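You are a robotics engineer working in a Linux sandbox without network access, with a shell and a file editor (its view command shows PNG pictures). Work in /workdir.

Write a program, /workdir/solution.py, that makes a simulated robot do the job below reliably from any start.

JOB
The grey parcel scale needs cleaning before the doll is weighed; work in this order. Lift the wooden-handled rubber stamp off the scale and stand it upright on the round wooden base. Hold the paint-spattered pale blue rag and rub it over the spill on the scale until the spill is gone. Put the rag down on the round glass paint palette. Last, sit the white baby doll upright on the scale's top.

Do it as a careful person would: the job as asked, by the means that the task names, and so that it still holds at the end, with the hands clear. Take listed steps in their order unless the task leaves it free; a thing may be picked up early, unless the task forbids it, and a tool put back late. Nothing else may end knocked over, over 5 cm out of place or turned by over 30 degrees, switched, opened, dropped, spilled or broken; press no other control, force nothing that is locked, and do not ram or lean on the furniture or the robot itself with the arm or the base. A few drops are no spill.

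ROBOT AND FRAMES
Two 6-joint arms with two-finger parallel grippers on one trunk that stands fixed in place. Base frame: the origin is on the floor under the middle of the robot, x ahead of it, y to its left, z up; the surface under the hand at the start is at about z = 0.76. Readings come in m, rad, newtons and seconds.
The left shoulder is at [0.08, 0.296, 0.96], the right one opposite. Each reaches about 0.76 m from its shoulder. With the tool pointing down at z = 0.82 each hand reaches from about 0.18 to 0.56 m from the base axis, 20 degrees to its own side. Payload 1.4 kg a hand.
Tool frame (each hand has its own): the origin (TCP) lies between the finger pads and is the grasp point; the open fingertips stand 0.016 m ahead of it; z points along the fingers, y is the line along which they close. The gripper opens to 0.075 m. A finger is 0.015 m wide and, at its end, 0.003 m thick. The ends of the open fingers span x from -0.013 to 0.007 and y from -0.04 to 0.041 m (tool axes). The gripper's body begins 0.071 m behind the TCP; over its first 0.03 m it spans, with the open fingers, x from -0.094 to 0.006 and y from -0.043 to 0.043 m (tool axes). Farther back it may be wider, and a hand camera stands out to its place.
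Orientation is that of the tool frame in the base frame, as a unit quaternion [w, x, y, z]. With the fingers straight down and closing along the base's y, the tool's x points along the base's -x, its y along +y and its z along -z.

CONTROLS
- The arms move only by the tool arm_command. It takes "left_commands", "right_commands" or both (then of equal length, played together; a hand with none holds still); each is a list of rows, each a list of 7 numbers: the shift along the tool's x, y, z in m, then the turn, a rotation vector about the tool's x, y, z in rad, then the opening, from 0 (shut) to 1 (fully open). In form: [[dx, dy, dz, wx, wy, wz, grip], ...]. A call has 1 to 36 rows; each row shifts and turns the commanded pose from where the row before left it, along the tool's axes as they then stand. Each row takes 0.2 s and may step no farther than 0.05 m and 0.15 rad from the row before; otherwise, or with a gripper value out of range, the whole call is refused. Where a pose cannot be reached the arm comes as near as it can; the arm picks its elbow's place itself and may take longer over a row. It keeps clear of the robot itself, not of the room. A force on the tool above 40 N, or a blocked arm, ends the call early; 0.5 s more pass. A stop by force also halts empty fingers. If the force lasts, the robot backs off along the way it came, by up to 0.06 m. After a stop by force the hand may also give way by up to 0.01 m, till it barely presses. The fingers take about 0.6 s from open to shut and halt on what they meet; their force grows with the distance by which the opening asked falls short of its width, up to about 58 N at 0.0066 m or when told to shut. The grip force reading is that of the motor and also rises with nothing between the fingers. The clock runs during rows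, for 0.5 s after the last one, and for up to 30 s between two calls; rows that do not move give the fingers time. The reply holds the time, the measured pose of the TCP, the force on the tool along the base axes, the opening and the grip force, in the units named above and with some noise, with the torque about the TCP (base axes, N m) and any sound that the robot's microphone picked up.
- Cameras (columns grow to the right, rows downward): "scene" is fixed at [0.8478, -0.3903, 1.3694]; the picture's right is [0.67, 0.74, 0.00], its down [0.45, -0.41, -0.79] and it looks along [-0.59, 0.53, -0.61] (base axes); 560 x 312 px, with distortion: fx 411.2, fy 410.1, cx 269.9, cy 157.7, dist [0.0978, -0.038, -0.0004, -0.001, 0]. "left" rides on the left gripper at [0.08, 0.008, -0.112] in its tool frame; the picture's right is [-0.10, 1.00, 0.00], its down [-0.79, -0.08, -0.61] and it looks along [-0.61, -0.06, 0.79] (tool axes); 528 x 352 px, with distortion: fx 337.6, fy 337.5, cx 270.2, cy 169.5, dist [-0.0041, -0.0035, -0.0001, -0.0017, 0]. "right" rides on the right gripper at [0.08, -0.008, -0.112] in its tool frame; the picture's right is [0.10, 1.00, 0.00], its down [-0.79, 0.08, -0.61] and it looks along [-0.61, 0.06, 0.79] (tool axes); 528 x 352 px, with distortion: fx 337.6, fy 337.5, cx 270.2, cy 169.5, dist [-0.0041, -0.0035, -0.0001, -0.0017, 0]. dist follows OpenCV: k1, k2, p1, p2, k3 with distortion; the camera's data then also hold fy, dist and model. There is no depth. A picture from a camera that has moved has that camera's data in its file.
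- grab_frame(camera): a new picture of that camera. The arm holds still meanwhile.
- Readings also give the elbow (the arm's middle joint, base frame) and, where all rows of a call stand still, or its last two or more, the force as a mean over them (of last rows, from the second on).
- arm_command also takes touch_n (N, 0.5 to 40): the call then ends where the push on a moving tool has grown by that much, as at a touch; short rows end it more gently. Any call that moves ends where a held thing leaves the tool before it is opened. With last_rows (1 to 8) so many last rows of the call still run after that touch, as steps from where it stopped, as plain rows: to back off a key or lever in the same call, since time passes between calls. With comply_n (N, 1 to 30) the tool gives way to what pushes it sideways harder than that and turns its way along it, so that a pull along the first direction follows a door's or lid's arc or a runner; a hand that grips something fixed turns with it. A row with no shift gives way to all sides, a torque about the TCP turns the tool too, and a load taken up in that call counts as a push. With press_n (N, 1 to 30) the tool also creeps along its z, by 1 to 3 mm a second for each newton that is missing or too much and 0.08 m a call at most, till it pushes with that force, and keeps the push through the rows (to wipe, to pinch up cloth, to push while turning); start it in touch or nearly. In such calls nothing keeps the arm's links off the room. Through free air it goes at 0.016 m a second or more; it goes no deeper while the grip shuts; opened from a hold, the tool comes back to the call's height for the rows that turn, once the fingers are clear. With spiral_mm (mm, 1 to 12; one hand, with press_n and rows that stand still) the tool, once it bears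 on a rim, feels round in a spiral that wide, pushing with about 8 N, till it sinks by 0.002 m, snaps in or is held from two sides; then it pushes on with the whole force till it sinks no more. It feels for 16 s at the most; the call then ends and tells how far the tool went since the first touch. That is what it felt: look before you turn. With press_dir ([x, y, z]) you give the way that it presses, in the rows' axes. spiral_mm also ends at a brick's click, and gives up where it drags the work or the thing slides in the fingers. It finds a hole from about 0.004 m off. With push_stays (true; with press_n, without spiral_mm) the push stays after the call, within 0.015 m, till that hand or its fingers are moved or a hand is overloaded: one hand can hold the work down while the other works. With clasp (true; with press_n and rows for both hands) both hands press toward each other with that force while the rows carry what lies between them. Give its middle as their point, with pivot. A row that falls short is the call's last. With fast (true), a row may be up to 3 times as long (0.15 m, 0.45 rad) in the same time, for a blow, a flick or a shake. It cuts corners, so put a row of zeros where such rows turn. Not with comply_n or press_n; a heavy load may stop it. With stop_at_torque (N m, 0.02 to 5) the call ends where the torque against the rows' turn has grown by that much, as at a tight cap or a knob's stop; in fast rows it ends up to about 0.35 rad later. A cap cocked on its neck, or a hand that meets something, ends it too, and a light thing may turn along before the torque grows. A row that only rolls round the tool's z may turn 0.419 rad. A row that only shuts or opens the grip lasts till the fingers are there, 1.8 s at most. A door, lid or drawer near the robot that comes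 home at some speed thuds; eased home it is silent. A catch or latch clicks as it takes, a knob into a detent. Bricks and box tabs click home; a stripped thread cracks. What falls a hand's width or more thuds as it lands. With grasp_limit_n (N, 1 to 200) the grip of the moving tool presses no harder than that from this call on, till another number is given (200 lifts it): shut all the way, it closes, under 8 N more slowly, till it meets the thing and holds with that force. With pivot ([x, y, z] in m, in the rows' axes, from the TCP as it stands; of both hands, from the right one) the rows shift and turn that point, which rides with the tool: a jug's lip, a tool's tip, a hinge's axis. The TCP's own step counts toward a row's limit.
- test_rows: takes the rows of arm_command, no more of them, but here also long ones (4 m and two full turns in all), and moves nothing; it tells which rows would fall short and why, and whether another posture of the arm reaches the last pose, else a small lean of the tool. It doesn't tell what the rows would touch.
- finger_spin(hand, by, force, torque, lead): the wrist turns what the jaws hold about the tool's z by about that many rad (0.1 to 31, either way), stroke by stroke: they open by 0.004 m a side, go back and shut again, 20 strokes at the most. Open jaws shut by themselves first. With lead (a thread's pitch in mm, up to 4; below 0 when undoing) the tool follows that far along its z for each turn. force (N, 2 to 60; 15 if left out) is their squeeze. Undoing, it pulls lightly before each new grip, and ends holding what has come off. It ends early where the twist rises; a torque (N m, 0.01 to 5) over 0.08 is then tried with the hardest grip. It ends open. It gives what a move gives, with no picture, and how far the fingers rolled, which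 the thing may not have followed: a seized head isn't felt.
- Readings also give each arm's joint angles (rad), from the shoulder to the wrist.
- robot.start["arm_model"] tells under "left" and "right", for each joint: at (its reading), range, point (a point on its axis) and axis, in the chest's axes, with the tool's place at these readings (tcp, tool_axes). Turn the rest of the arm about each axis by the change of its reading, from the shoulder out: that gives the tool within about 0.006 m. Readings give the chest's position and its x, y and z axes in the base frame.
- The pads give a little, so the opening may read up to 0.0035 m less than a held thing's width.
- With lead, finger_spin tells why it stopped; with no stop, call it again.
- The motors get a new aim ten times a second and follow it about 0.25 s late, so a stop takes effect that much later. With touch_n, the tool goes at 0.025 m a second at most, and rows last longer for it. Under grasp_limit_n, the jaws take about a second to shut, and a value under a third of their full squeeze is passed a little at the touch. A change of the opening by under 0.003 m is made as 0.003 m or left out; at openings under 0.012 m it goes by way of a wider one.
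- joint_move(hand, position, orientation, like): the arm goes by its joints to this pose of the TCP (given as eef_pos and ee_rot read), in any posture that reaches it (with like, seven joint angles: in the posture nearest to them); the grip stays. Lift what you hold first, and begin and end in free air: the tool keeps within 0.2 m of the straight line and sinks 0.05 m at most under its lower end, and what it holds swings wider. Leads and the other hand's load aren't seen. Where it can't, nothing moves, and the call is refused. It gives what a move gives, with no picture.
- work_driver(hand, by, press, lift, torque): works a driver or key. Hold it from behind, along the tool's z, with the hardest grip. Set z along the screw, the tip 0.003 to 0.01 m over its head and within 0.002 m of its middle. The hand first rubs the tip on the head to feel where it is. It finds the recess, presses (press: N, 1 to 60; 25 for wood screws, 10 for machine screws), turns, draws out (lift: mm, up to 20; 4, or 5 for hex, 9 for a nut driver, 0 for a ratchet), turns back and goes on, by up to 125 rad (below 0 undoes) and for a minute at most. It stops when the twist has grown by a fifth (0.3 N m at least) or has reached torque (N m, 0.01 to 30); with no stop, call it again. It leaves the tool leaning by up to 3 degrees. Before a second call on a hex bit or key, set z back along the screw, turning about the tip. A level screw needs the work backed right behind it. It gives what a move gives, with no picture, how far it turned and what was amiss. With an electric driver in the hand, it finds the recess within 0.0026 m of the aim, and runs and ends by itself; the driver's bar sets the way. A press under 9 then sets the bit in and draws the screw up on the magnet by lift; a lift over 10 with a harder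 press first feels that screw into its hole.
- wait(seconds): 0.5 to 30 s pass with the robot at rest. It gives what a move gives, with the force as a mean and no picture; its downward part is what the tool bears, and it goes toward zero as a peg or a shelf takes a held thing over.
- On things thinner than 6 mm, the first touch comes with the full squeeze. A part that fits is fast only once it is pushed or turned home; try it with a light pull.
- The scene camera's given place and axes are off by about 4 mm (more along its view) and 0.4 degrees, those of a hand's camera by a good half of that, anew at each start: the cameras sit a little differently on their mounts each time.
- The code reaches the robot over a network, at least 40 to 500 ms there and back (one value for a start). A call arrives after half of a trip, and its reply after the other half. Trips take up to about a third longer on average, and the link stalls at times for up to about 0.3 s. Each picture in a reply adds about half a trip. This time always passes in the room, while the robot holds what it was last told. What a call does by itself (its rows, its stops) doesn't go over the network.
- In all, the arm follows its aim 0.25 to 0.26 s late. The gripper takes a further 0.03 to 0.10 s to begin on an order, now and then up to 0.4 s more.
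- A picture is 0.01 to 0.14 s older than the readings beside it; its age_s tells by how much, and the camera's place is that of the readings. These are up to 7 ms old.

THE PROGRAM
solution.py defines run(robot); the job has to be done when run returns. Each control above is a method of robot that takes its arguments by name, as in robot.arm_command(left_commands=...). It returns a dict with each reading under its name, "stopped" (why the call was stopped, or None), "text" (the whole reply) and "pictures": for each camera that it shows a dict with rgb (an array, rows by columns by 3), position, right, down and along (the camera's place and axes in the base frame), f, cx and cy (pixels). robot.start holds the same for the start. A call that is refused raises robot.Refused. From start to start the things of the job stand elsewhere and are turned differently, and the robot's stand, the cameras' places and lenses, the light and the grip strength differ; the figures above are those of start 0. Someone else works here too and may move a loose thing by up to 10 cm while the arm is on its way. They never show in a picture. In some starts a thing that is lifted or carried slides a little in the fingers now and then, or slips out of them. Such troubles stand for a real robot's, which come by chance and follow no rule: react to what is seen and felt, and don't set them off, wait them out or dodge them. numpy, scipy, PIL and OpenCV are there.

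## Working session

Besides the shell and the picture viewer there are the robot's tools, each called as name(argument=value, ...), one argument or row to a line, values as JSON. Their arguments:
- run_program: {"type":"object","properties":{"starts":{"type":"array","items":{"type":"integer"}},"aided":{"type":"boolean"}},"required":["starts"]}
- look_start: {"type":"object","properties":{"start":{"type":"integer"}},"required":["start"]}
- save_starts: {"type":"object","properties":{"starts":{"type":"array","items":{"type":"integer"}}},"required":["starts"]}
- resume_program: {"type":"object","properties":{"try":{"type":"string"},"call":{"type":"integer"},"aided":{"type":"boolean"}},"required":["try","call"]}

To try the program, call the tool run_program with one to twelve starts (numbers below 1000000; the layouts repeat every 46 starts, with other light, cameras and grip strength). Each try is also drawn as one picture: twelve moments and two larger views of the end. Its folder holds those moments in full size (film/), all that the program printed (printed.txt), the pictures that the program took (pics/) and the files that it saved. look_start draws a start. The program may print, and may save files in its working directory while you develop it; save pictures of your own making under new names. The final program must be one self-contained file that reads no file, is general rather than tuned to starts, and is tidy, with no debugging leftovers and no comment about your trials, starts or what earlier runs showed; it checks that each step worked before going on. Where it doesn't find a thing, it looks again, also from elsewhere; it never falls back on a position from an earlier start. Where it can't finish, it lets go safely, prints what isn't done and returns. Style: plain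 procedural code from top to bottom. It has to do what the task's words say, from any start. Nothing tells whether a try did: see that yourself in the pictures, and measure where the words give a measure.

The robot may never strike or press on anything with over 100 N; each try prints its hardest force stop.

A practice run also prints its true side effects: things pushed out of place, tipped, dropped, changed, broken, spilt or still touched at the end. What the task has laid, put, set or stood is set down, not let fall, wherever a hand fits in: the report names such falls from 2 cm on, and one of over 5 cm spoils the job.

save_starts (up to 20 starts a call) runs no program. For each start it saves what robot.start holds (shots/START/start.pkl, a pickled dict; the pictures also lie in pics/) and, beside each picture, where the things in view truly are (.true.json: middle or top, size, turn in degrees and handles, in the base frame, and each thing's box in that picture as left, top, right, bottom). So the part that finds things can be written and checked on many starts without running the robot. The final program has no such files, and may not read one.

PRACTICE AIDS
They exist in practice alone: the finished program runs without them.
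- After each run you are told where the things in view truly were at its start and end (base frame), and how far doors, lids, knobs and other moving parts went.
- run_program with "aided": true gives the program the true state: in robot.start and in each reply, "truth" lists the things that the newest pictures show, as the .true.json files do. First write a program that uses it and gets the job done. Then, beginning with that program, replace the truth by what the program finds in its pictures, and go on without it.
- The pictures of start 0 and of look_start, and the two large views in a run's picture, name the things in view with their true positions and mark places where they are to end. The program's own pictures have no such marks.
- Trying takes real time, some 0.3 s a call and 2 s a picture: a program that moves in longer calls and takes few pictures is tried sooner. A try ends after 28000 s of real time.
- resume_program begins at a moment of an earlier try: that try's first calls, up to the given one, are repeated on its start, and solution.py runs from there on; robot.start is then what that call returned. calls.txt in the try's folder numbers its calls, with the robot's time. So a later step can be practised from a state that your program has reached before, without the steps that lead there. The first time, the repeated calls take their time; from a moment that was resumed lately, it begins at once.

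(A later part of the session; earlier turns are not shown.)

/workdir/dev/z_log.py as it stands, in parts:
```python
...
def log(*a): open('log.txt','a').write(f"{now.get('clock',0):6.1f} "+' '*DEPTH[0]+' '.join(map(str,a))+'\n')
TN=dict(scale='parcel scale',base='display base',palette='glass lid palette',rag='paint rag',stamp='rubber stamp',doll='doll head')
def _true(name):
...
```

run_program(
  starts=[5001,4069,6033,6010,6028,6040],
  aided=true,
)

```text
start 5001: the program ran to its end; ended at 270 s after 242 calls; force stops 0; side effects: none; picture: runs/057_start5001/film.png
truly, at the start (base frame, m): rubber stamp middle [0.339, 0.083, 0.817], turned -34.0 degrees; display base top [0.473, -0.11, 0.771], turned 117.0 degrees; paint rag middle [0.253, 0.308, 0.761], its own corners [[0.143, 0.401, 0.761], [0.158, 0.204, 0.761], [0.356, 0.218, 0.761], [0.341, 0.415, 0.761]], 100% lying open; glass lid palette middle [0.491, 0.323, 0.768], turned -76.0 degrees; baby doll middle [0.317, -0.245, 0.795], turned 67.0 degrees; parcel scale pan top [0.298, 0.07, 0.778], turned -90.0 degrees; parcel scale middle [0.28, 0.07, 0.769], turned -90.0 degrees; doll head middle [0.315, -0.244, 0.86], turned to 0.0 degrees (shut 0.0, open 90.0); doll right arm middle [0.314, -0.206, 0.805], turned to -0.0 degrees (shut 0.0, open 60.0); doll right leg middle [0.299, -0.209, 0.771], turned to 0.0 degrees (shut 0.0, open 80.0); doll left arm middle [0.286, -0.27, 0.805], turned to -0.0 degrees (shut 0.0, open 60.0); moss bag middle [0.529, 0.04, 0.77]; display base middle [0.473, -0.11, 0.766], turned 117.0 degrees; doll left leg middle [0.278, -0.256, 0.771], turned to 0.0 degrees (shut 0.0, open 80.0); glue trimming middle [0.602, 0.138, 0.761], its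 own corners [[0.588, 0.151, 0.761], [0.603, 0.132, 0.761], [0.614, 0.13, 0.761], [0.615, 0.137, 0.761]], 100% lying open; silicone finger cap middle [0.448, 0.458, 0.767], turned 161.0 degrees
truly, at the end (base frame, m): rubber stamp middle [0.467, -0.114, 0.811], turned -64.0 degrees; display base top [0.473, -0.11, 0.771], turned 117.0 degrees; paint rag middle [0.469, 0.346, 0.784], its own corners [[0.471, 0.33, 0.776], [0.453, 0.274, 0.772], [0.53, 0.385, 0.77], [0.513, 0.422, 0.761]], 26% lying open; glass lid palette middle [0.491, 0.323, 0.768], turned -76.0 degrees; baby doll middle [0.293, 0.075, 0.813], turned 63.0 degrees; parcel scale pan top [0.298, 0.07, 0.778], turned -90.0 degrees; silicone finger cap middle [0.448, 0.458, 0.767], turned 161.0 degrees; silicone finger cap middle [0.5, 0.473, 0.767], turned -137.0 degrees; doll right arm middle [0.292, 0.114, 0.823], turned to -0.0 degrees (shut 0.0, open 60.0); doll right leg middle [0.277, 0.112, 0.789], turned to -0.0 degrees (shut 0.0, open 80.0); doll head middle [0.291, 0.076, 0.878], turned to 0.0 degrees (shut 0.0, open 90.0); silicone finger cap middle [0.53, 0.551, 0.767], turned -161.0 degrees; doll left arm middle [0.26, 0.052, 0.823], turned to -0.0 degrees (shut 0.0, open 60.0); doll left leg middle [0.253, 0.066, 0.789], turned to 0.0 degrees (shut 0.0, open 80.0); glue gun trigger middle [0.563, 0.6, 0.777], turned to -0.0 degrees (shut 0.0, open 17.0); parcel scale middle [0.28, 0.07, 0.769], turned -90.0 degrees
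truly, parts that move: doll head turns from 0 (shut) to 90 (open) degrees: 0 at the start, 0 to 0 on the way, 0 at the end; doll right arm turns from 0 (shut) to 60 (open) degrees: -0 at the start, -0 to -0 on the way, -0 at the end; doll right leg turns from 0 (shut) to 80 (open) degrees: 0 at the start, 0 to 0 on the way, -0 at the end; doll left arm turns from 0 (shut) to 60 (open) degrees: -0 at the start, -0 to -0 on the way, -0 at the end; doll left leg turns from 0 (shut) to 80 (open) degrees: 0 at the start, 0 to 0 on the way, 0 at the end; glue gun trigger turns from 0 (shut) to 17 (open) degrees: -0 at the start, -0 to -0 on the way, -0 at the end; parcel scale tare button slides from 0 (shut) to 2 (open) mm: -0 at the start, -0 to -0 on the way, -0 at the end
Done: find the things
Done: stand the stamp on the wooden base
Done: wipe the spill off the scale
Done: put the rag on the palette
Done: sit the doll on the scale

start 4069: the program ran to its end; ended at 310 s after 245 calls; force stops 0; side effects: none; picture: runs/057_start4069/film.png
truly, at the start (base frame, m): rubber stamp middle [0.357, 0.073, 0.817], turned 74.0 degrees; display base top [0.516, -0.143, 0.771], turned -122.0 degrees; paint rag middle [0.253, 0.308, 0.761], its own corners [[0.143, 0.401, 0.761], [0.158, 0.204, 0.761], [0.356, 0.218, 0.761], [0.341, 0.415, 0.761]], 100% lying open; glass lid palette middle [0.484, 0.292, 0.768], turned 75.0 degrees; baby doll middle [0.228, -0.196, 0.795], turned 173.0 degrees; parcel scale pan top [0.298, 0.07, 0.778], turned -90.0 degrees; doll head middle [0.228, -0.198, 0.86], turned to 0.0 degrees (shut 0.0, open 90.0); parcel scale tare button middle [0.194, 0.015, 0.779], slid to -0.0 (shut 0.0, open 0.002); parcel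 scale middle [0.28, 0.07, 0.769], turned -90.0 degrees; doll left arm middle [0.26, -0.218, 0.805], turned to -0.0 degrees (shut 0.0, open 60.0); doll right arm middle [0.191, -0.21, 0.805], turned to -0.0 degrees (shut 0.0, open 60.0); doll right leg middle [0.199, -0.224, 0.771], turned to -0.0 degrees (shut 0.0, open 80.0); display base middle [0.516, -0.143, 0.766], turned -122.0 degrees; moss bag middle [0.529, 0.04, 0.77]; silicone finger cap middle [0.448, 0.457, 0.767], turned 161.0 degrees; yarn comb middle [0.67, -0.09, 0.762], turned -82.0 degrees
truly, at the end (base frame, m): rubber stamp middle [0.508, -0.147, 0.811], turned 43.0 degrees; display base top [0.516, -0.143, 0.771], turned -122.0 degrees; paint rag middle [0.497, 0.317, 0.783], its own corners [[0.468, 0.308, 0.776], [0.429, 0.309, 0.772], [0.581, 0.31, 0.761], [0.583, 0.351, 0.761]], 26% lying open; glass lid palette middle [0.484, 0.292, 0.768], turned 75.0 degrees; baby doll middle [0.298, 0.072, 0.813], turned -156.0 degrees; parcel scale pan top [0.298, 0.07, 0.778], turned -90.0 degrees; silicone finger cap middle [0.448, 0.457, 0.767], turned 161.0 degrees; silicone finger cap middle [0.5, 0.473, 0.767], turned -137.0 degrees; doll head middle [0.299, 0.07, 0.878], turned to -0.0 degrees (shut 0.0, open 90.0); silicone finger cap middle [0.53, 0.551, 0.767], turned -161.0 degrees; doll left arm middle [0.337, 0.069, 0.823], turned to -0.0 degrees (shut 0.0, open 60.0); parcel scale middle [0.28, 0.07, 0.769], turned -90.0 degrees; doll right arm middle [0.273, 0.042, 0.823], turned to -0.0 degrees (shut 0.0, open 60.0); glue gun trigger middle [0.563, 0.599, 0.777], turned to -0.0 degrees (shut 0.0, open 17.0); doll left leg middle [0.334, 0.054, 0.789], turned to 0.0 degrees (shut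 0.0, open 80.0); hot glue gun middle [0.579, 0.592, 0.777], turned -30.0 degrees
truly, parts that move: doll head turns from 0 (shut) to 90 (open) degrees: 0 at the start, 0 to 0 on the way, -0 at the end; parcel scale tare button slides from 0 (shut) to 2 (open) mm: -0 at the start, -0 to -0 on the way, -0 at the end; doll left arm turns from 0 (shut) to 60 (open) degrees: -0 at the start, -0 to -0 on the way, -0 at the end; doll right arm turns from 0 (shut) to 60 (open) degrees: -0 at the start, -0 to -0 on the way, -0 at the end; doll right leg turns from 0 (shut) to 80 (open) degrees: -0 at the start, -0 to -0 on the way, 0 at the end; doll left leg turns from 0 (shut) to 80 (open) degrees: -0 at the start, -0 to -0 on the way, 0 at the end; glue gun trigger turns from 0 (shut) to 17 (open) degrees: -0 at the start, -0 to -0 on the way, -0 at the end
Done: find the things
Done: stand the stamp on the wooden base
Done: wipe the spill off the scale
Done: put the rag on the palette
Done: sit the doll on the scale

start 6033: the program ran to its end; ended at 46 s after 45 calls; force stops 0; side effects: none; picture: runs/057_start6033/film.png
truly, at the start (base frame, m): rubber stamp middle [0.509, 0.059, 0.817], turned 3.0 degrees; display base top [0.555, -0.183, 0.771], turned -66.0 degrees; paint rag middle [0.403, 0.308, 0.761], its own corners [[0.293, 0.401, 0.761], [0.308, 0.204, 0.761], [0.506, 0.218, 0.761], [0.491, 0.415, 0.761]], 100% lying open; glass lid palette middle [0.641, 0.302, 0.768], turned 90.0 degrees; baby doll middle [0.325, -0.243, 0.795], turned -10.0 degrees; parcel scale pan top [0.448, 0.07, 0.778], turned -90.0 degrees; doll head middle [0.325, -0.241, 0.86], turned to 0.0 degrees (shut 0.0, open 90.0); doll left arm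 middle [0.294, -0.219, 0.805], turned to -0.0 degrees (shut 0.0, open 60.0); parcel scale tare button middle [0.344, 0.015, 0.779], slid to -0.0 (shut 0.0, open 0.002); doll right arm middle [0.362, -0.231, 0.805], turned to -0.0 degrees (shut 0.0, open 60.0); doll left leg middle [0.305, -0.208, 0.771], turned to -0.0 degrees (shut 0.0, open 80.0); doll right leg middle [0.356, -0.217, 0.771], turned to 0.0 degrees (shut 0.0, open 80.0); parcel scale middle [0.43, 0.07, 0.769], turned -90.0 degrees; display base middle [0.555, -0.183, 0.766], turned -66.0 degrees; moss bag middle [0.679, 0.04, 0.77]; silicone finger cap middle [0.598, 0.458, 0.767], turned 161.0 degrees
truly, at the end (base frame, m): rubber stamp middle [0.509, 0.059, 0.817], turned 3.0 degrees; display base top [0.555, -0.183, 0.771], turned -66.0 degrees; paint rag middle [0.403, 0.308, 0.761], its own corners [[0.293, 0.401, 0.761], [0.308, 0.204, 0.761], [0.506, 0.218, 0.761], [0.491, 0.415, 0.761]], 100% lying open; glass lid palette middle [0.641, 0.302, 0.768], turned 90.0 degrees; baby doll middle [0.325, -0.243, 0.795], turned -10.0 degrees; parcel scale pan top [0.448, 0.07, 0.778], turned -90.0 degrees; doll head middle [0.325, -0.241, 0.86], turned to 0.0 degrees (shut 0.0, open 90.0); doll left arm middle [0.294, -0.219, 0.805], turned to -0.0 degrees (shut 0.0, open 60.0); doll right arm middle [0.362, -0.231, 0.805], turned to -0.0 degrees (shut 0.0, open 60.0); doll left leg middle [0.305, -0.208, 0.771], turned to -0.0 degrees (shut 0.0, open 80.0); doll right leg middle [0.356, -0.217, 0.771], turned to 0.0 degrees (shut 0.0, open 80.0); silicone finger cap middle [0.598, 0.458, 0.767], turned 161.0 degrees; display base middle [0.555, -0.183, 0.766], turned -66.0 degrees
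truly, parts that move: doll head turns from 0 (shut) to 90 (open) degrees: 0 at the start, 0 to 0 on the way, 0 at the end; doll left arm turns from 0 (shut) to 60 (open) degrees: -0 at the start, -0 to -0 on the way, -0 at the end; parcel scale tare button slides from 0 (shut) to 2 (open) mm: -0 at the start, -0 to -0 on the way, -0 at the end; doll right arm turns from 0 (shut) to 60 (open) degrees: -0 at the start, -0 to -0 on the way, -0 at the end; doll left leg turns from 0 (shut) to 80 (open) degrees: -0 at the start, -0 to -0 on the way, -0 at the end; doll right leg turns from 0 (shut) to 80 (open) degrees: 0 at the start, 0 to 0 on the way, 0 at the end
Done: find the things
Not done: stand the stamp on the wooden base
Not done: wipe the spill off the scale
Not done: put the rag on the palette
Not done: sit the doll on the scale

start 6010: the program crashed; ended at 396 s after 348 calls; force stops 0; side effects: none; picture: runs/057_start6010/film.png
truly, at the start (base frame, m): rubber stamp middle [0.341, 0.102, 0.817], turned 69.0 degrees; display base top [0.423, -0.159, 0.771], turned -36.0 degrees; paint rag middle [0.253, 0.358, 0.761], its own corners [[0.143, 0.451, 0.761], [0.158, 0.254, 0.761], [0.356, 0.268, 0.761], [0.341, 0.465, 0.761]], 100% lying open; glass lid palette middle [0.461, 0.359, 0.768], turned 92.0 degrees; baby doll middle [0.214, -0.162, 0.795], turned -138.0 degrees; parcel scale pan top [0.298, 0.12, 0.778], turned -90.0 degrees; doll head middle [0.215, -0.164, 0.86], turned to 0.0 degrees (shut 0.0, open 90.0); doll left arm middle [0.252, -0.152, 0.805], turned to -0.0 degrees (shut 0.0, open 60.0); parcel scale middle [0.28, 0.12, 0.769], turned -90.0 degrees; parcel scale tare button middle [0.194, 0.065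, 0.779], slid to -0.0 (shut 0.0, open 0.002); doll left leg middle [0.254, -0.168, 0.771], turned to -0.0 degrees (shut 0.0, open 80.0); doll right arm middle [0.201, -0.199, 0.805], turned to -0.0 degrees (shut 0.0, open 60.0); doll right leg middle [0.216, -0.202, 0.771], turned to 0.0 degrees (shut 0.0, open 80.0); display base middle [0.423, -0.159, 0.766], turned -36.0 degrees; moss bag middle [0.529, 0.09, 0.77]; silicone finger cap middle [0.448, 0.507, 0.767], turned 161.0 degrees
truly, at the end (base frame, m): rubber stamp middle [0.42, -0.164, 0.811], turned 0.0 degrees; display base top [0.423, -0.159, 0.771], turned -36.0 degrees; paint rag middle [0.461, 0.321, 0.786], its own corners [[0.486, 0.32, 0.78], [0.432, 0.311, 0.773], [0.421, 0.352, 0.775], [0.54, 0.316, 0.764]], 20% lying open; glass lid palette middle [0.461, 0.359, 0.768], turned 92.0 degrees; baby doll middle [0.214, -0.162, 0.795], turned -138.0 degrees; parcel scale pan top [0.298, 0.12, 0.778], turned -90.0 degrees; doll head middle [0.215, -0.164, 0.86], turned to 0.0 degrees (shut 0.0, open 90.0); doll left arm middle [0.252, -0.152, 0.805], turned to -0.0 degrees (shut 0.0, open 60.0); doll right arm middle [0.201, -0.199, 0.805], turned to -0.0 degrees (shut 0.0, open 60.0); doll left leg middle [0.254, -0.168, 0.771], turned to -0.0 degrees (shut 0.0, open 80.0); doll right leg middle [0.216, -0.202, 0.771], turned to 0.0 degrees (shut 0.0, open 80.0); display base middle [0.423, -0.159, 0.766], turned -36.0 degrees; silicone finger cap middle [0.448, 0.507, 0.767], turned 161.0 degrees; parcel scale tare button middle [0.194, 0.065, 0.779], slid to -0.0 (shut 0.0, open 0.002); silicone finger cap middle [0.5, 0.523, 0.767], turned -137.0 degrees; parcel scale middle [0.28, 0.12,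 0.769], turned -90.0 degrees
truly, parts that move: doll head turns from 0 (shut) to 90 (open) degrees: 0 at the start, 0 to 0 on the way, 0 at the end; doll left arm turns from 0 (shut) to 60 (open) degrees: -0 at the start, -0 to -0 on the way, -0 at the end; parcel scale tare button slides from 0 (shut) to 2 (open) mm: -0 at the start, -0 to -0 on the way, -0 at the end; doll left leg turns from 0 (shut) to 80 (open) degrees: -0 at the start, -0 to -0 on the way, -0 at the end; doll right arm turns from 0 (shut) to 60 (open) degrees: -0 at the start, -0 to -0 on the way, -0 at the end; doll right leg turns from 0 (shut) to 80 (open) degrees: 0 at the start, 0 to 0 on the way, 0 at the end
Done: find the things
Done: stand the stamp on the wooden base
Done: wipe the spill off the scale
Done: put the rag on the palette
Traceback (most recent call last):
  File "solution.py", line 1288, in run
    try: _run(Spy(r))
         ~~~~^^^^^^^^
  File "solution.py", line 1204, in run
    while steps and attempt(steps[0][1]):
                    ~~~~~~~^^^^^^^^^^^^^
  File "solution.py", line 1183, in attempt
    return step(*arguments)
  File "solution.py", line 998, in seat_doll
    if not held and park(other) and raise_doll(hand):
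                                    ~~~~~~~~~~^^^^^^
  File "solution.py", line 1239, in g
    try: r=f(*a,**k)
           ~^^^^^^^^
  File "solution.py", line 976, in raise_doll
    plan = find("scale", hand) and find(FALLEN, hand) and plan_raising(hand, body_heading(hand))
                                   ~~~~^^^^^^^^^^^^^^
  File "solution.py", line 1239, in g
    try: r=f(*a,**k)
           ~^^^^^^^^
  File "solution.py", line 758, in find
    if spot(look_at(hand, place), name, place, 0.27):
       ~~~~^^^^^^^^^^^^^^^^^^^^^^^^^^^^^^^^^^^^^^^^^
  File "solution.py", line 692, in spot
    place = locate(view, name, things[name] if middle is None else middle, half, middle is None, needed)
  File "solution.py", line 1267, in locate
    RATES.clear(); t0=time.time(); p=_locate(v,name,middle,*a,**k); T=_true(name); ok=p is not None; last=things.get(name)
                                                                      ~~~~~^^^^^^
  File "solution.py", line 1219, in _true
    t=LAST.get((TN[name],False))
                ~~^^^^^^
KeyError: 'fallen doll'

start 6028: the program ran to its end; ended at 284 s after 223 calls; force stops 0; side effects: none; picture: runs/057_start6028/film.png
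truly, at the start (base frame, m): rubber stamp middle [0.433, 0.107, 0.817], turned -140.0 degrees; display base top [0.647, -0.09, 0.771], turned -123.0 degrees; paint rag middle [0.353, 0.358, 0.761], its own corners [[0.243, 0.451, 0.761], [0.258, 0.254, 0.761], [0.456, 0.268, 0.761], [0.441, 0.465, 0.761]], 100% lying open; glass lid palette middle [0.585, 0.366, 0.768], turned 14.0 degrees; baby doll middle [0.287, -0.089, 0.795], turned 123.0 degrees; parcel scale pan top [0.398, 0.12, 0.778], turned -90.0 degrees; doll head middle [0.285, -0.09, 0.86], turned to -0.0 degrees (shut 0.0, open 90.0); doll right arm middle [0.253, -0.07, 0.805], turned to -0.0 degrees (shut 0.0, open 60.0); doll left arm middle [0.291, -0.128, 0.805], turned to -0.0 degrees (shut 0.0, open 60.0); doll right leg middle [0.247, -0.085, 0.771], turned to 0.0 degrees (shut 0.0, open 80.0); doll left leg middle [0.275, -0.127, 0.771], turned to -0.0 degrees (shut 0.0, open 80.0); parcel scale tare button middle [0.294, 0.065, 0.779], slid to -0.0 (shut 0.0, open 0.002); parcel scale middle [0.38, 0.12, 0.769], turned -90.0 degrees; moss bag middle [0.629, 0.09, 0.77]; silicone finger cap middle [0.548, 0.507, 0.767], turned 161.0 degrees; display base middle [0.647, -0.09, 0.766], turned -123.0 degrees
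truly, at the end (base frame, m): rubber stamp middle [0.65, -0.092, 0.811], turned -169.0 degrees; display base top [0.647, -0.09, 0.771], turned -123.0 degrees; paint rag middle [0.583, 0.369, 0.786], its own corners [[0.558, 0.39, 0.775], [0.546, 0.332, 0.774], [0.635, 0.394, 0.772], [0.662, 0.387, 0.769]], 31% lying open; glass lid palette middle [0.585, 0.366, 0.768], turned 14.0 degrees; baby doll middle [0.403, 0.125, 0.813], turned 132.0 degrees; parcel scale pan top [0.398, 0.12, 0.778], turned -90.0 degrees; doll head middle [0.401, 0.124, 0.878], turned to 0.0 degrees (shut 0.0, open 90.0); silicone finger cap middle [0.548, 0.507, 0.767], turned 161.0 degrees; doll right leg middle [0.363, 0.124, 0.789], turned to 0.0 degrees (shut 0.0, open 80.0); parcel scale middle [0.38, 0.12, 0.769], turned -90.0 degrees; doll left arm middle [0.412, 0.087, 0.823], turned to -0.0 degrees (shut 0.0, open 60.0); parcel scale tare button middle [0.294, 0.065, 0.779], slid to -0.0 (shut 0.0, open 0.002); silicone finger cap middle [0.6, 0.523, 0.767], turned -137.0 degrees; doll left leg middle [0.397, 0.086, 0.789], turned to 0.0 degrees (shut 0.0, open 80.0)
truly, parts that move: doll head turns from 0 (shut) to 90 (open) degrees: -0 at the start, -0 to -0 on the way, 0 at the end; doll right arm turns from 0 (shut) to 60 (open) degrees: -0 at the start, -0 to -0 on the way, -0 at the end; doll left arm turns from 0 (shut) to 60 (open) degrees: -0 at the start, -0 to -0 on the way, -0 at the end; doll right leg turns from 0 (shut) to 80 (open) degrees: 0 at the start, 0 to 0 on the way, 0 at the end; doll left leg turns from 0 (shut) to 80 (open) degrees: -0 at the start, -0 to -0 on the way, 0 at the end; parcel scale tare button slides from 0 (shut) to 2 (open) mm: -0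 at the start, -0 to -0 on the way, -0 at the end; glue gun trigger turns from 0 (shut) to 17 (open) degrees: -0 at the start, -0 to -0 on the way, -0 at the end; glue gun stand turns from 70 (shut) to 0 (open) degrees: 0 at the start, 0 to 0 on the way, 0 at the end
Done: find the things
Done: stand the stamp on the wooden base
Done: wipe the spill off the scale
Done: put the rag on the palette
Done: sit the doll on the scale

start 6040: the program ran to its end; ended at 346 s after 243 calls; force stops 0; side effects: none; picture: runs/057_start6040/film.png
truly, at the start (base frame, m): rubber stamp middle [0.335, 0.109, 0.817], turned -86.0 degrees; display base top [0.545, -0.071, 0.771], turned -89.0 degrees; paint rag middle [0.253, 0.358, 0.761], its own corners [[0.143, 0.451, 0.761], [0.158, 0.254, 0.761], [0.356, 0.268, 0.761], [0.341, 0.465, 0.761]], 100% lying open; glass lid palette middle [0.467, 0.365, 0.768], turned 172.0 degrees; baby doll middle [0.211, -0.113, 0.795], turned -76.0 degrees; parcel scale pan top [0.298, 0.12, 0.778], turned -90.0 degrees; doll head middle [0.213, -0.113, 0.86], turned to 0.0 degrees (shut 0.0, open 90.0); doll left arm middle [0.22, -0.075, 0.805], turned to -0.0 degrees (shut 0.0, open 60.0); doll right arm middle [0.237, -0.142, 0.805], turned to -0.0 degrees (shut 0.0, open 60.0); doll left leg middle [0.235, -0.081, 0.771], turned to -0.0 degrees (shut 0.0, open 80.0); doll right leg middle [0.247, -0.13, 0.771], turned to 0.0 degrees (shut 0.0, open 80.0); parcel scale tare button middle [0.194, 0.065, 0.779], slid to -0.0 (shut 0.0, open 0.002); parcel scale middle [0.28, 0.12, 0.769], turned -90.0 degrees; display base middle [0.545, -0.071, 0.766], turned -89.0 degrees; moss bag middle [0.529, 0.09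, 0.77]; silicone finger cap middle [0.448, 0.507, 0.767], turned 161.0 degrees
truly, at the end (base frame, m): rubber stamp middle [0.544, -0.077, 0.811], turned -117.0 degrees; display base top [0.545, -0.071, 0.771], turned -88.0 degrees; paint rag middle [0.234, 0.253, 0.78], its own corners [[0.271, 0.228, 0.761], [0.188, 0.257, 0.762], [0.199, 0.275, 0.761], [0.286, 0.266, 0.765]], 27% lying open; glass lid palette middle [0.467, 0.365, 0.768], turned 172.0 degrees; baby doll middle [0.211, -0.113, 0.795], turned -76.0 degrees; parcel scale pan top [0.298, 0.12, 0.778], turned -90.0 degrees; silicone finger cap middle [0.448, 0.507, 0.767], turned 161.0 degrees; doll right arm middle [0.237, -0.142, 0.805], turned to -0.0 degrees (shut 0.0, open 60.0); doll head middle [0.213, -0.113, 0.86], turned to 0.0 degrees (shut 0.0, open 90.0); silicone finger cap middle [0.5, 0.523, 0.767], turned -137.0 degrees; doll right leg middle [0.247, -0.13, 0.771], turned to 0.0 degrees (shut 0.0, open 80.0); parcel scale middle [0.28, 0.12, 0.769], turned -90.0 degrees; doll left arm middle [0.22, -0.075, 0.805], turned to -0.0 degrees (shut 0.0, open 60.0); doll left leg middle [0.235, -0.081, 0.771], turned to -0.0 degrees (shut 0.0, open 80.0); parcel scale tare button middle [0.194, 0.065, 0.779], slid to -0.0 (shut 0.0, open 0.002)
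truly, parts that move: doll head turns from 0 (shut) to 90 (open) degrees: 0 at the start, 0 to 0 on the way, 0 at the end; doll left arm turns from 0 (shut) to 60 (open) degrees: -0 at the start, -0 to -0 on the way, -0 at the end; doll right arm turns from 0 (shut) to 60 (open) degrees: -0 at the start, -0 to -0 on the way, -0 at the end; doll left leg turns from 0 (shut) to 80 (open) degrees: -0 at the start, -0 to -0 on the way, -0 at the end; doll right leg turns from 0 (shut) to 80 (open) degrees: 0 at the start, 0 to 0 on the way, 0 at the end; parcel scale tare button slides from 0 (shut) to 2 (open) mm: -0 at the start, -0 to -0 on the way, -0 at the end
Done: find the things
Done: stand the stamp on the wooden base
Not done: wipe the spill off the scale
Not done: put the rag on the palette
Not done: sit the doll on the scale
```

```bash
cd /workdir/dev; cp clean.py ../solution.py; sed -i "s/doll='doll head')/doll='doll head'); TN[FALLEN]='doll head'/" z_log.py; grep -n "^TN" z_log.py; echo 6033; cut -c1-170 ../runs/057_start6033/log.txt | tail -28; echo; echo 6010; grep -E "doll" ../runs/057_start6010/log.txt | cut -c1-170 | head -30
```

```text
6:TN=dict(scale='parcel scale',base='display base',palette='glass lid palette',rag='paint rag',stamp='rubber stamp',doll='doll head'); TN[FALLEN]='doll head'
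6033
  14.4 < calibrate True bias [-0.7 -1.4  0. ] [0.0, 0.0, 0.007]
  14.4 > find palette left
  17.6  MISS palette #3 left  r [0] other 0.25 shift None err None 0.2s
  19.3  spot palette #4 left [0.63, 0.303, 0.773, -0.027] r [0.66] other 0.44 shift None err [-11   1   5] 0.2s
  20.9  spot palette #5 left [0.63, 0.304, 0.773, -0.016] r [0.67] other 0.14 shift [0 1 0] err [-11   2   5] 0.4s
  20.9 < find view 
  23.7 > calibrate right
  23.7  > find scale right
  27.3   spot scale #6 right [0.426, 0.09, 0.785, 0.045] r [0.8] other 0.35 shift [-3 19  7] err [-4 20 16] 2.8s
  27.3  < find view 
  27.3 < calibrate True bias [-0.7  4.2  2.8] [-0.003, -0.014, -0.007]
  27.3 > find doll right
  30.6  spot doll #7 right [0.519, 0.128, 0.879, -0.0] r [0.38] other 0.41 shift [-11  -6   9] err [194 369  19] 1.0s
  30.6 < find view 
  30.6 > stand_on right stamp base 0.025
  30.6  > find base right
  33.1   MISS base #8 right  r [0] other 0.23 shift None err None 0.3s
  35.0   spot base #9 right [0.553, -0.197, 0.773, -0.013] r [0.84] other -0.04 shift None err [ -2 -14   7] 0.2s
  36.2   spot base #10 right [0.552, -0.195, 0.774, -0.0] r [0.85] other -0.05 shift [-2  2  1] err [ -3 -12   8] 0.2s
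  36.2  < find view 
  36.2  > find stamp right
  38.4   spot stamp #11 right [0.511, 0.062, 0.838, -0.0] r [0.99] other 0.88 shift [64 -8 -1] err [ 2  3 -1] 0.5s
  40.1   spot stamp #12 right [0.516, 0.063, 0.838, 0.0] r [1.0] other None shift [5 0 0] err [ 7  4 -1] 0.9s
  40.1  < find view 
  40.1  > plan_carry right stamp base
  40.1  < plan_carry (None,None) tcp [0.367, -0.048, 0.974] op 0.075 0.0 Fz 1.3
  40.1 < stand_on False tcp [0.367, -0.048, 0.974] op 0.075 0.0 Fz 1.3
  46.0 END

6010
  26.3 > find doll right
  29.4  spot doll #6 right [0.343, 0.194, 0.884, 0.0] r [0.47] other 0.43 shift [-8  3 14] err [128 358  24] 1.1s
  54.1  < grasp True tcp [0.33, 0.103, 0.841] op 0.0298 27.3 Fz -0.5 rubber stamp:[0.341, 0.102, 0.817] tilt 0 baby doll:[0.214, -0.162, 0.795] tilt 0
  62.8  < carry_over True tcp [0.407, -0.167, 0.86] op 0.0298 26.5 Fz -1.3 rubber stamp:[0.415, -0.163, 0.84] tilt 1 baby doll:[0.214, -0.162, 0.795] tilt 0
  75.7  < set_down None tcp [0.383, -0.179, 0.89] op 0.0744 0.1 Fz -2.8 rubber stamp:[0.42, -0.164, 0.811] tilt 0 baby doll:[0.214, -0.162, 0.795] tilt 0
 307.9 > stand_on right doll scale 0.035
 311.7  > find doll right
 313.2   MISS doll #56 right  r [0] other 0.37 shift None err None 0.6s
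 314.9   MISS doll #57 right  r [0] other 0.38 shift None err None 0.7s
 317.1   spot doll #58 right [0.331, 0.205, 0.868, 0.0] r [0.51] other 0.29 shift [-12  11 -17] err [116 369   8] 0.6s
 317.1  > plan_carry right doll scale
 317.1  > grasp right doll <(3, 3)>
 319.7   MISS doll #59 right  r [0] other 0.28 shift None err None 0.7s
 319.7   MISS doll #60 right  r [0] other 0.37 shift None err None 0.8s
 319.7  < grasp False tcp [0.293, 0.143, 0.943] op 0.0744 0.1 Fz -1.8 rubber stamp:[0.42, -0.164, 0.811] tilt 0 baby doll:[0.214, -0.162, 0.795] tilt 0
 323.8  > find doll right
 325.4   MISS doll #62 right  r [0] other 0.38 shift None err None 0.6s
 327.2   MISS doll #63 right  r [0] other 0.37 shift None err None 0.7s
 329.3   spot doll #64 right [0.336, 0.22, 0.86, 0.0] r [0.68] other 0.68 shift [ 5 15 -8] err [121 384   0] 0.6s
 329.3  > plan_carry right doll scale
 329.3  > grasp right doll <(3, 3)>
 333.0   MISS doll #65 right  r [0] other 0.17 shift None err None 0.7s
 333.0   MISS doll #66 right  r [0] other 0.18 shift None err None 0.7s
 333.0  < grasp False tcp [0.307, 0.164, 0.933] op 0.0744 0.1 Fz 0.4 rubber stamp:[0.42, -0.164, 0.811] tilt 0 baby doll:[0.214, -0.162, 0.795] tilt 0
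 338.0  > find doll right
 339.6   spot doll #68 right [0.352, 0.226, 0.867, -0.0] r [0.4] other 0.28 shift [15  6  7] err [137 390   7] 0.6s
 339.6  > plan_carry right doll scale
 339.6  > grasp right doll <(3, 3)>
 343.2   MISS doll #69 right  r [0] other 0.08 shift None err None 0.7s
 343.2   MISS doll #70 right  r [0] other 0.06 shift None err None 0.7s
```

```bash
cd /workdir/dev; echo 6040; grep -E "doll" ../runs/057_start6040/log.txt | cut -c1-170 | head -8;  sed -n '/> take_rag/,$p' ../runs/057_start6040/log.txt | grep -v "find view\|> find\|> has_moved\|> feel_down" | cut -c1-170 | head -70
```

```text
6040
  26.9 > find doll right
  30.2  spot doll #6 right [0.349, 0.188, 0.887, -0.0] r [0.45] other 0.41 shift [-11  -8  17] err [136 301  27] 0.8s
  60.2  < grasp True tcp [0.325, 0.101, 0.837] op 0.0297 28.9 Fz 1.2 rubber stamp:[0.335, 0.109, 0.817] tilt 0 baby doll:[0.211, -0.113, 0.795] tilt 0
  70.5  < carry_over True tcp [0.536, -0.088, 0.861] op 0.0297 28.7 Fz -1.6 rubber stamp:[0.542, -0.077, 0.842] tilt 1 baby doll:[0.211, -0.113, 0.795] tilt 0
  85.4  < set_down None tcp [0.514, -0.098, 0.882] op 0.075 0.0 Fz 0.7 rubber stamp:[0.544, -0.077, 0.811] tilt 0 baby doll:[0.211, -0.113, 0.795] tilt 0
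  92.2 > take_rag left
  95.4   MISS rag #19 left  r [0] other 0.08 shift None err None 0.3s
  97.3   MISS rag #20 left  r [0] other 0.17 shift None err None 0.3s
  99.3   MISS rag #21 left  r [0] other 0.07 shift None err None 0.4s
 101.1   MISS rag #22 left  r [0] other 0.09 shift None err None 0.3s
 103.1   MISS rag #23 left  r [0] other None shift None err None 0.2s
 104.9   MISS rag #24 left  r [0] other 0.03 shift None err None 0.2s
 106.6   MISS rag #25 left  r [0] other 0.32 shift None err None 0.2s
 108.6   spot rag #26 left [0.257, 0.355, 0.762, 0.105] r [0.51] other None shift [-299  258    0] err [ 4 -3  1] 0.2s
 110.7   spot rag #27 left [0.255, 0.361, 0.763, 0.014] r [0.52] other 0.32 shift [-3  6  1] err [2 3 2] 0.2s
 114.8  spot rag #28 left [0.256, 0.362, 0.762, 0.025] r [0.46] other 0.01 shift [ 1  1 -1] err [3 4 1] 0.3s
 116.6   spot rag #29 scene [0.25, 0.358, 0.762, 0.063] r [0.38] other 0.1 shift [-5 -4  0] err [-3  0  1] 0.2s
 116.6  < has_moved False 
 125.5  < feel_down True tcp [0.254, 0.362, 0.772] op 0.0596 0.0 Fz 17.0
 125.5  > level_fingers left
 127.2  < level_fingers None tcp [0.254, 0.362, 0.771] op 0.0598 0.1 Fz 17.4
 127.2  MOVED paint rag [0.254 0.357 0.761] -> [0.256 0.354 0.767] None None
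 135.6 < take_rag True tcp [0.253, 0.36, 0.947] op 0.0021 56.8 Fz -1.8
 136.5 > inspect_scale right
 140.5   spot scale #30 right [0.276, 0.107, 0.778, 6.249] r [0.85] other 0.21 shift [0 0 0] err [ -4 -13   9] 0.5s
 142.5  spot scale #31 right [0.28, 0.101, 0.78, 6.245] r [0.79] other 0.18 shift [ 4 -5  2] err [  0 -19  11] 0.6s
 146.8 < inspect_scale <(5852, 3)> tcp [0.227, -0.446, 0.976] op 0.075 0.1 Fz 0.1
 146.8 > rub left <(18, 3)>
 146.8  > look_past_rag left scale
 149.8   spot scale #32 left [0.275, 0.116, 0.778, 6.261] r [0.8] other 0.55 shift [-5 15 -2] err [-5 -4  9] 0.5s
 149.8  < look_past_rag True tcp [0.229, 0.268, 0.975] op 0.0021 56.9 Fz -2.5
 149.8 < rub False tcp [0.229, 0.268, 0.975] op 0.0021 56.9 Fz -2.5
 153.5 > inspect_scale right
 157.3   spot scale #33 right [0.276, 0.106, 0.777, 6.248] r [0.81] other 0.2 shift [-4  5 -3] err [ -4 -14   8] 0.5s
 159.4  spot scale #34 right [0.28, 0.101, 0.781, 6.245] r [0.8] other 0.21 shift [ 5 -5  3] err [  0 -19  12] 0.4s
 163.8 < inspect_scale <(5857, 3)> tcp [0.23, -0.446, 0.982] op 0.075 0.1 Fz 1.3
 163.8 > rub left <(18, 3)>
 163.8  > look_past_rag left scale
 166.7   spot scale #35 left [0.276, 0.116, 0.779, 6.261] r [0.77] other 0.54 shift [-4 15 -2] err [-4 -4 10] 0.4s
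 166.7  < look_past_rag True tcp [0.232, 0.266, 0.972] op 0.0021 56.7 Fz -2.4
 166.7 < rub False tcp [0.232, 0.266, 0.972] op 0.0021 56.7 Fz -2.4
 170.3 > inspect_scale right
 174.2   spot scale #36 right [0.276, 0.106, 0.778, 6.251] r [0.84] other 0.21 shift [-5  6 -3] err [ -4 -14   9] 0.5s
 176.2  spot scale #37 right [0.28, 0.101, 0.78, 6.245] r [0.8] other 0.18 shift [ 4 -5  2] err [  0 -19  11] 0.4s
 180.4 < inspect_scale <(5835, 3)> tcp [0.228, -0.444, 0.979] op 0.075 0.0 Fz -0.4
 180.4 > rub left <(18, 3)>
 180.4  > look_past_rag left scale
 183.4   spot scale #38 left [0.276, 0.116, 0.779, 6.262] r [0.82] other 0.53 shift [-4 15 -1] err [-4 -4 10] 0.4s
 183.4  < look_past_rag True tcp [0.232, 0.265, 0.971] op 0.0021 57.0 Fz -2.9
 183.4 < rub False tcp [0.232, 0.265, 0.971] op 0.0021 57.0 Fz -2.9
 187.0 > inspect_scale right
 190.8   BRACKET right 2 0.002
 190.8   spot scale #39 right [0.276, 0.106, 0.778, 6.25] r [0.85] other 0.21 shift [-4  5 -3] err [ -4 -14   9] 0.4s
 192.9  spot scale #40 right [0.28, 0.101, 0.78, 6.244] r [0.78] other 0.21 shift [ 4 -5  3] err [  0 -19  11] 0.4s
 197.3 < inspect_scale <(5841, 3)> tcp [0.232, -0.448, 0.979] op 0.075 0.0 Fz 0.2
 197.3 > rub left <(18, 3)>
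 197.3  > look_past_rag left scale
 200.2   spot scale #41 left [0.275, 0.116, 0.779, 6.261] r [0.78] other 0.55 shift [-5 15 -2] err [-5 -4 10] 0.5s
 200.2  < look_past_rag True tcp [0.23, 0.266, 0.973] op 0.0021 57.2 Fz -3.6
 200.2 < rub False tcp [0.23, 0.266, 0.973] op 0.0021 57.2 Fz -3.6
 203.8 > inspect_scale right
 207.9   spot scale #42 right [0.276, 0.106, 0.778, 6.251] r [0.85] other 0.21 shift [-5  5 -3] err [ -4 -14   9] 0.4s
 209.8  spot scale #43 right [0.28, 0.101, 0.78, 6.245] r [0.8] other 0.21 shift [ 4 -5  3] err [  0 -19  11] 0.4s
 214.1 < inspect_scale <(5868, 3)> tcp [0.229, -0.444, 0.98] op 0.075 0.0 Fz 1.6
 214.1 > rub left <(18, 3)>
 214.1  > look_past_rag left scale
 217.1   spot scale #44 left [0.276, 0.115, 0.779, 6.26] r [0.8] other 0.53 shift [-4 14 -2] err [-4 -5 10] 0.5s
 217.1  < look_past_rag True tcp [0.232, 0.265, 0.973] op 0.0021 57.7 Fz -3.0
 217.1 < rub False tcp [0.232, 0.265, 0.973] op 0.0021 57.7 Fz -3.0
 220.8 > inspect_scale right
 224.6   BRACKET right 2 0.0
 224.6   spot scale #45 right [0.276, 0.106, 0.778, 6.249] r [0.83] other 0.2 shift [-4  5 -2] err [ -4 -14   9] 0.4s
 226.9  spot scale #46 right [0.28, 0.101, 0.78, 6.244] r [0.81] other 0.2 shift [ 4 -5  3] err [  0 -19  11] 0.4s
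 231.2 < inspect_scale <(5852, 3)> tcp [0.23, -0.448, 0.976] op 0.075 0.0 Fz 0.8
 231.2 > rub left <(18, 3)>
```

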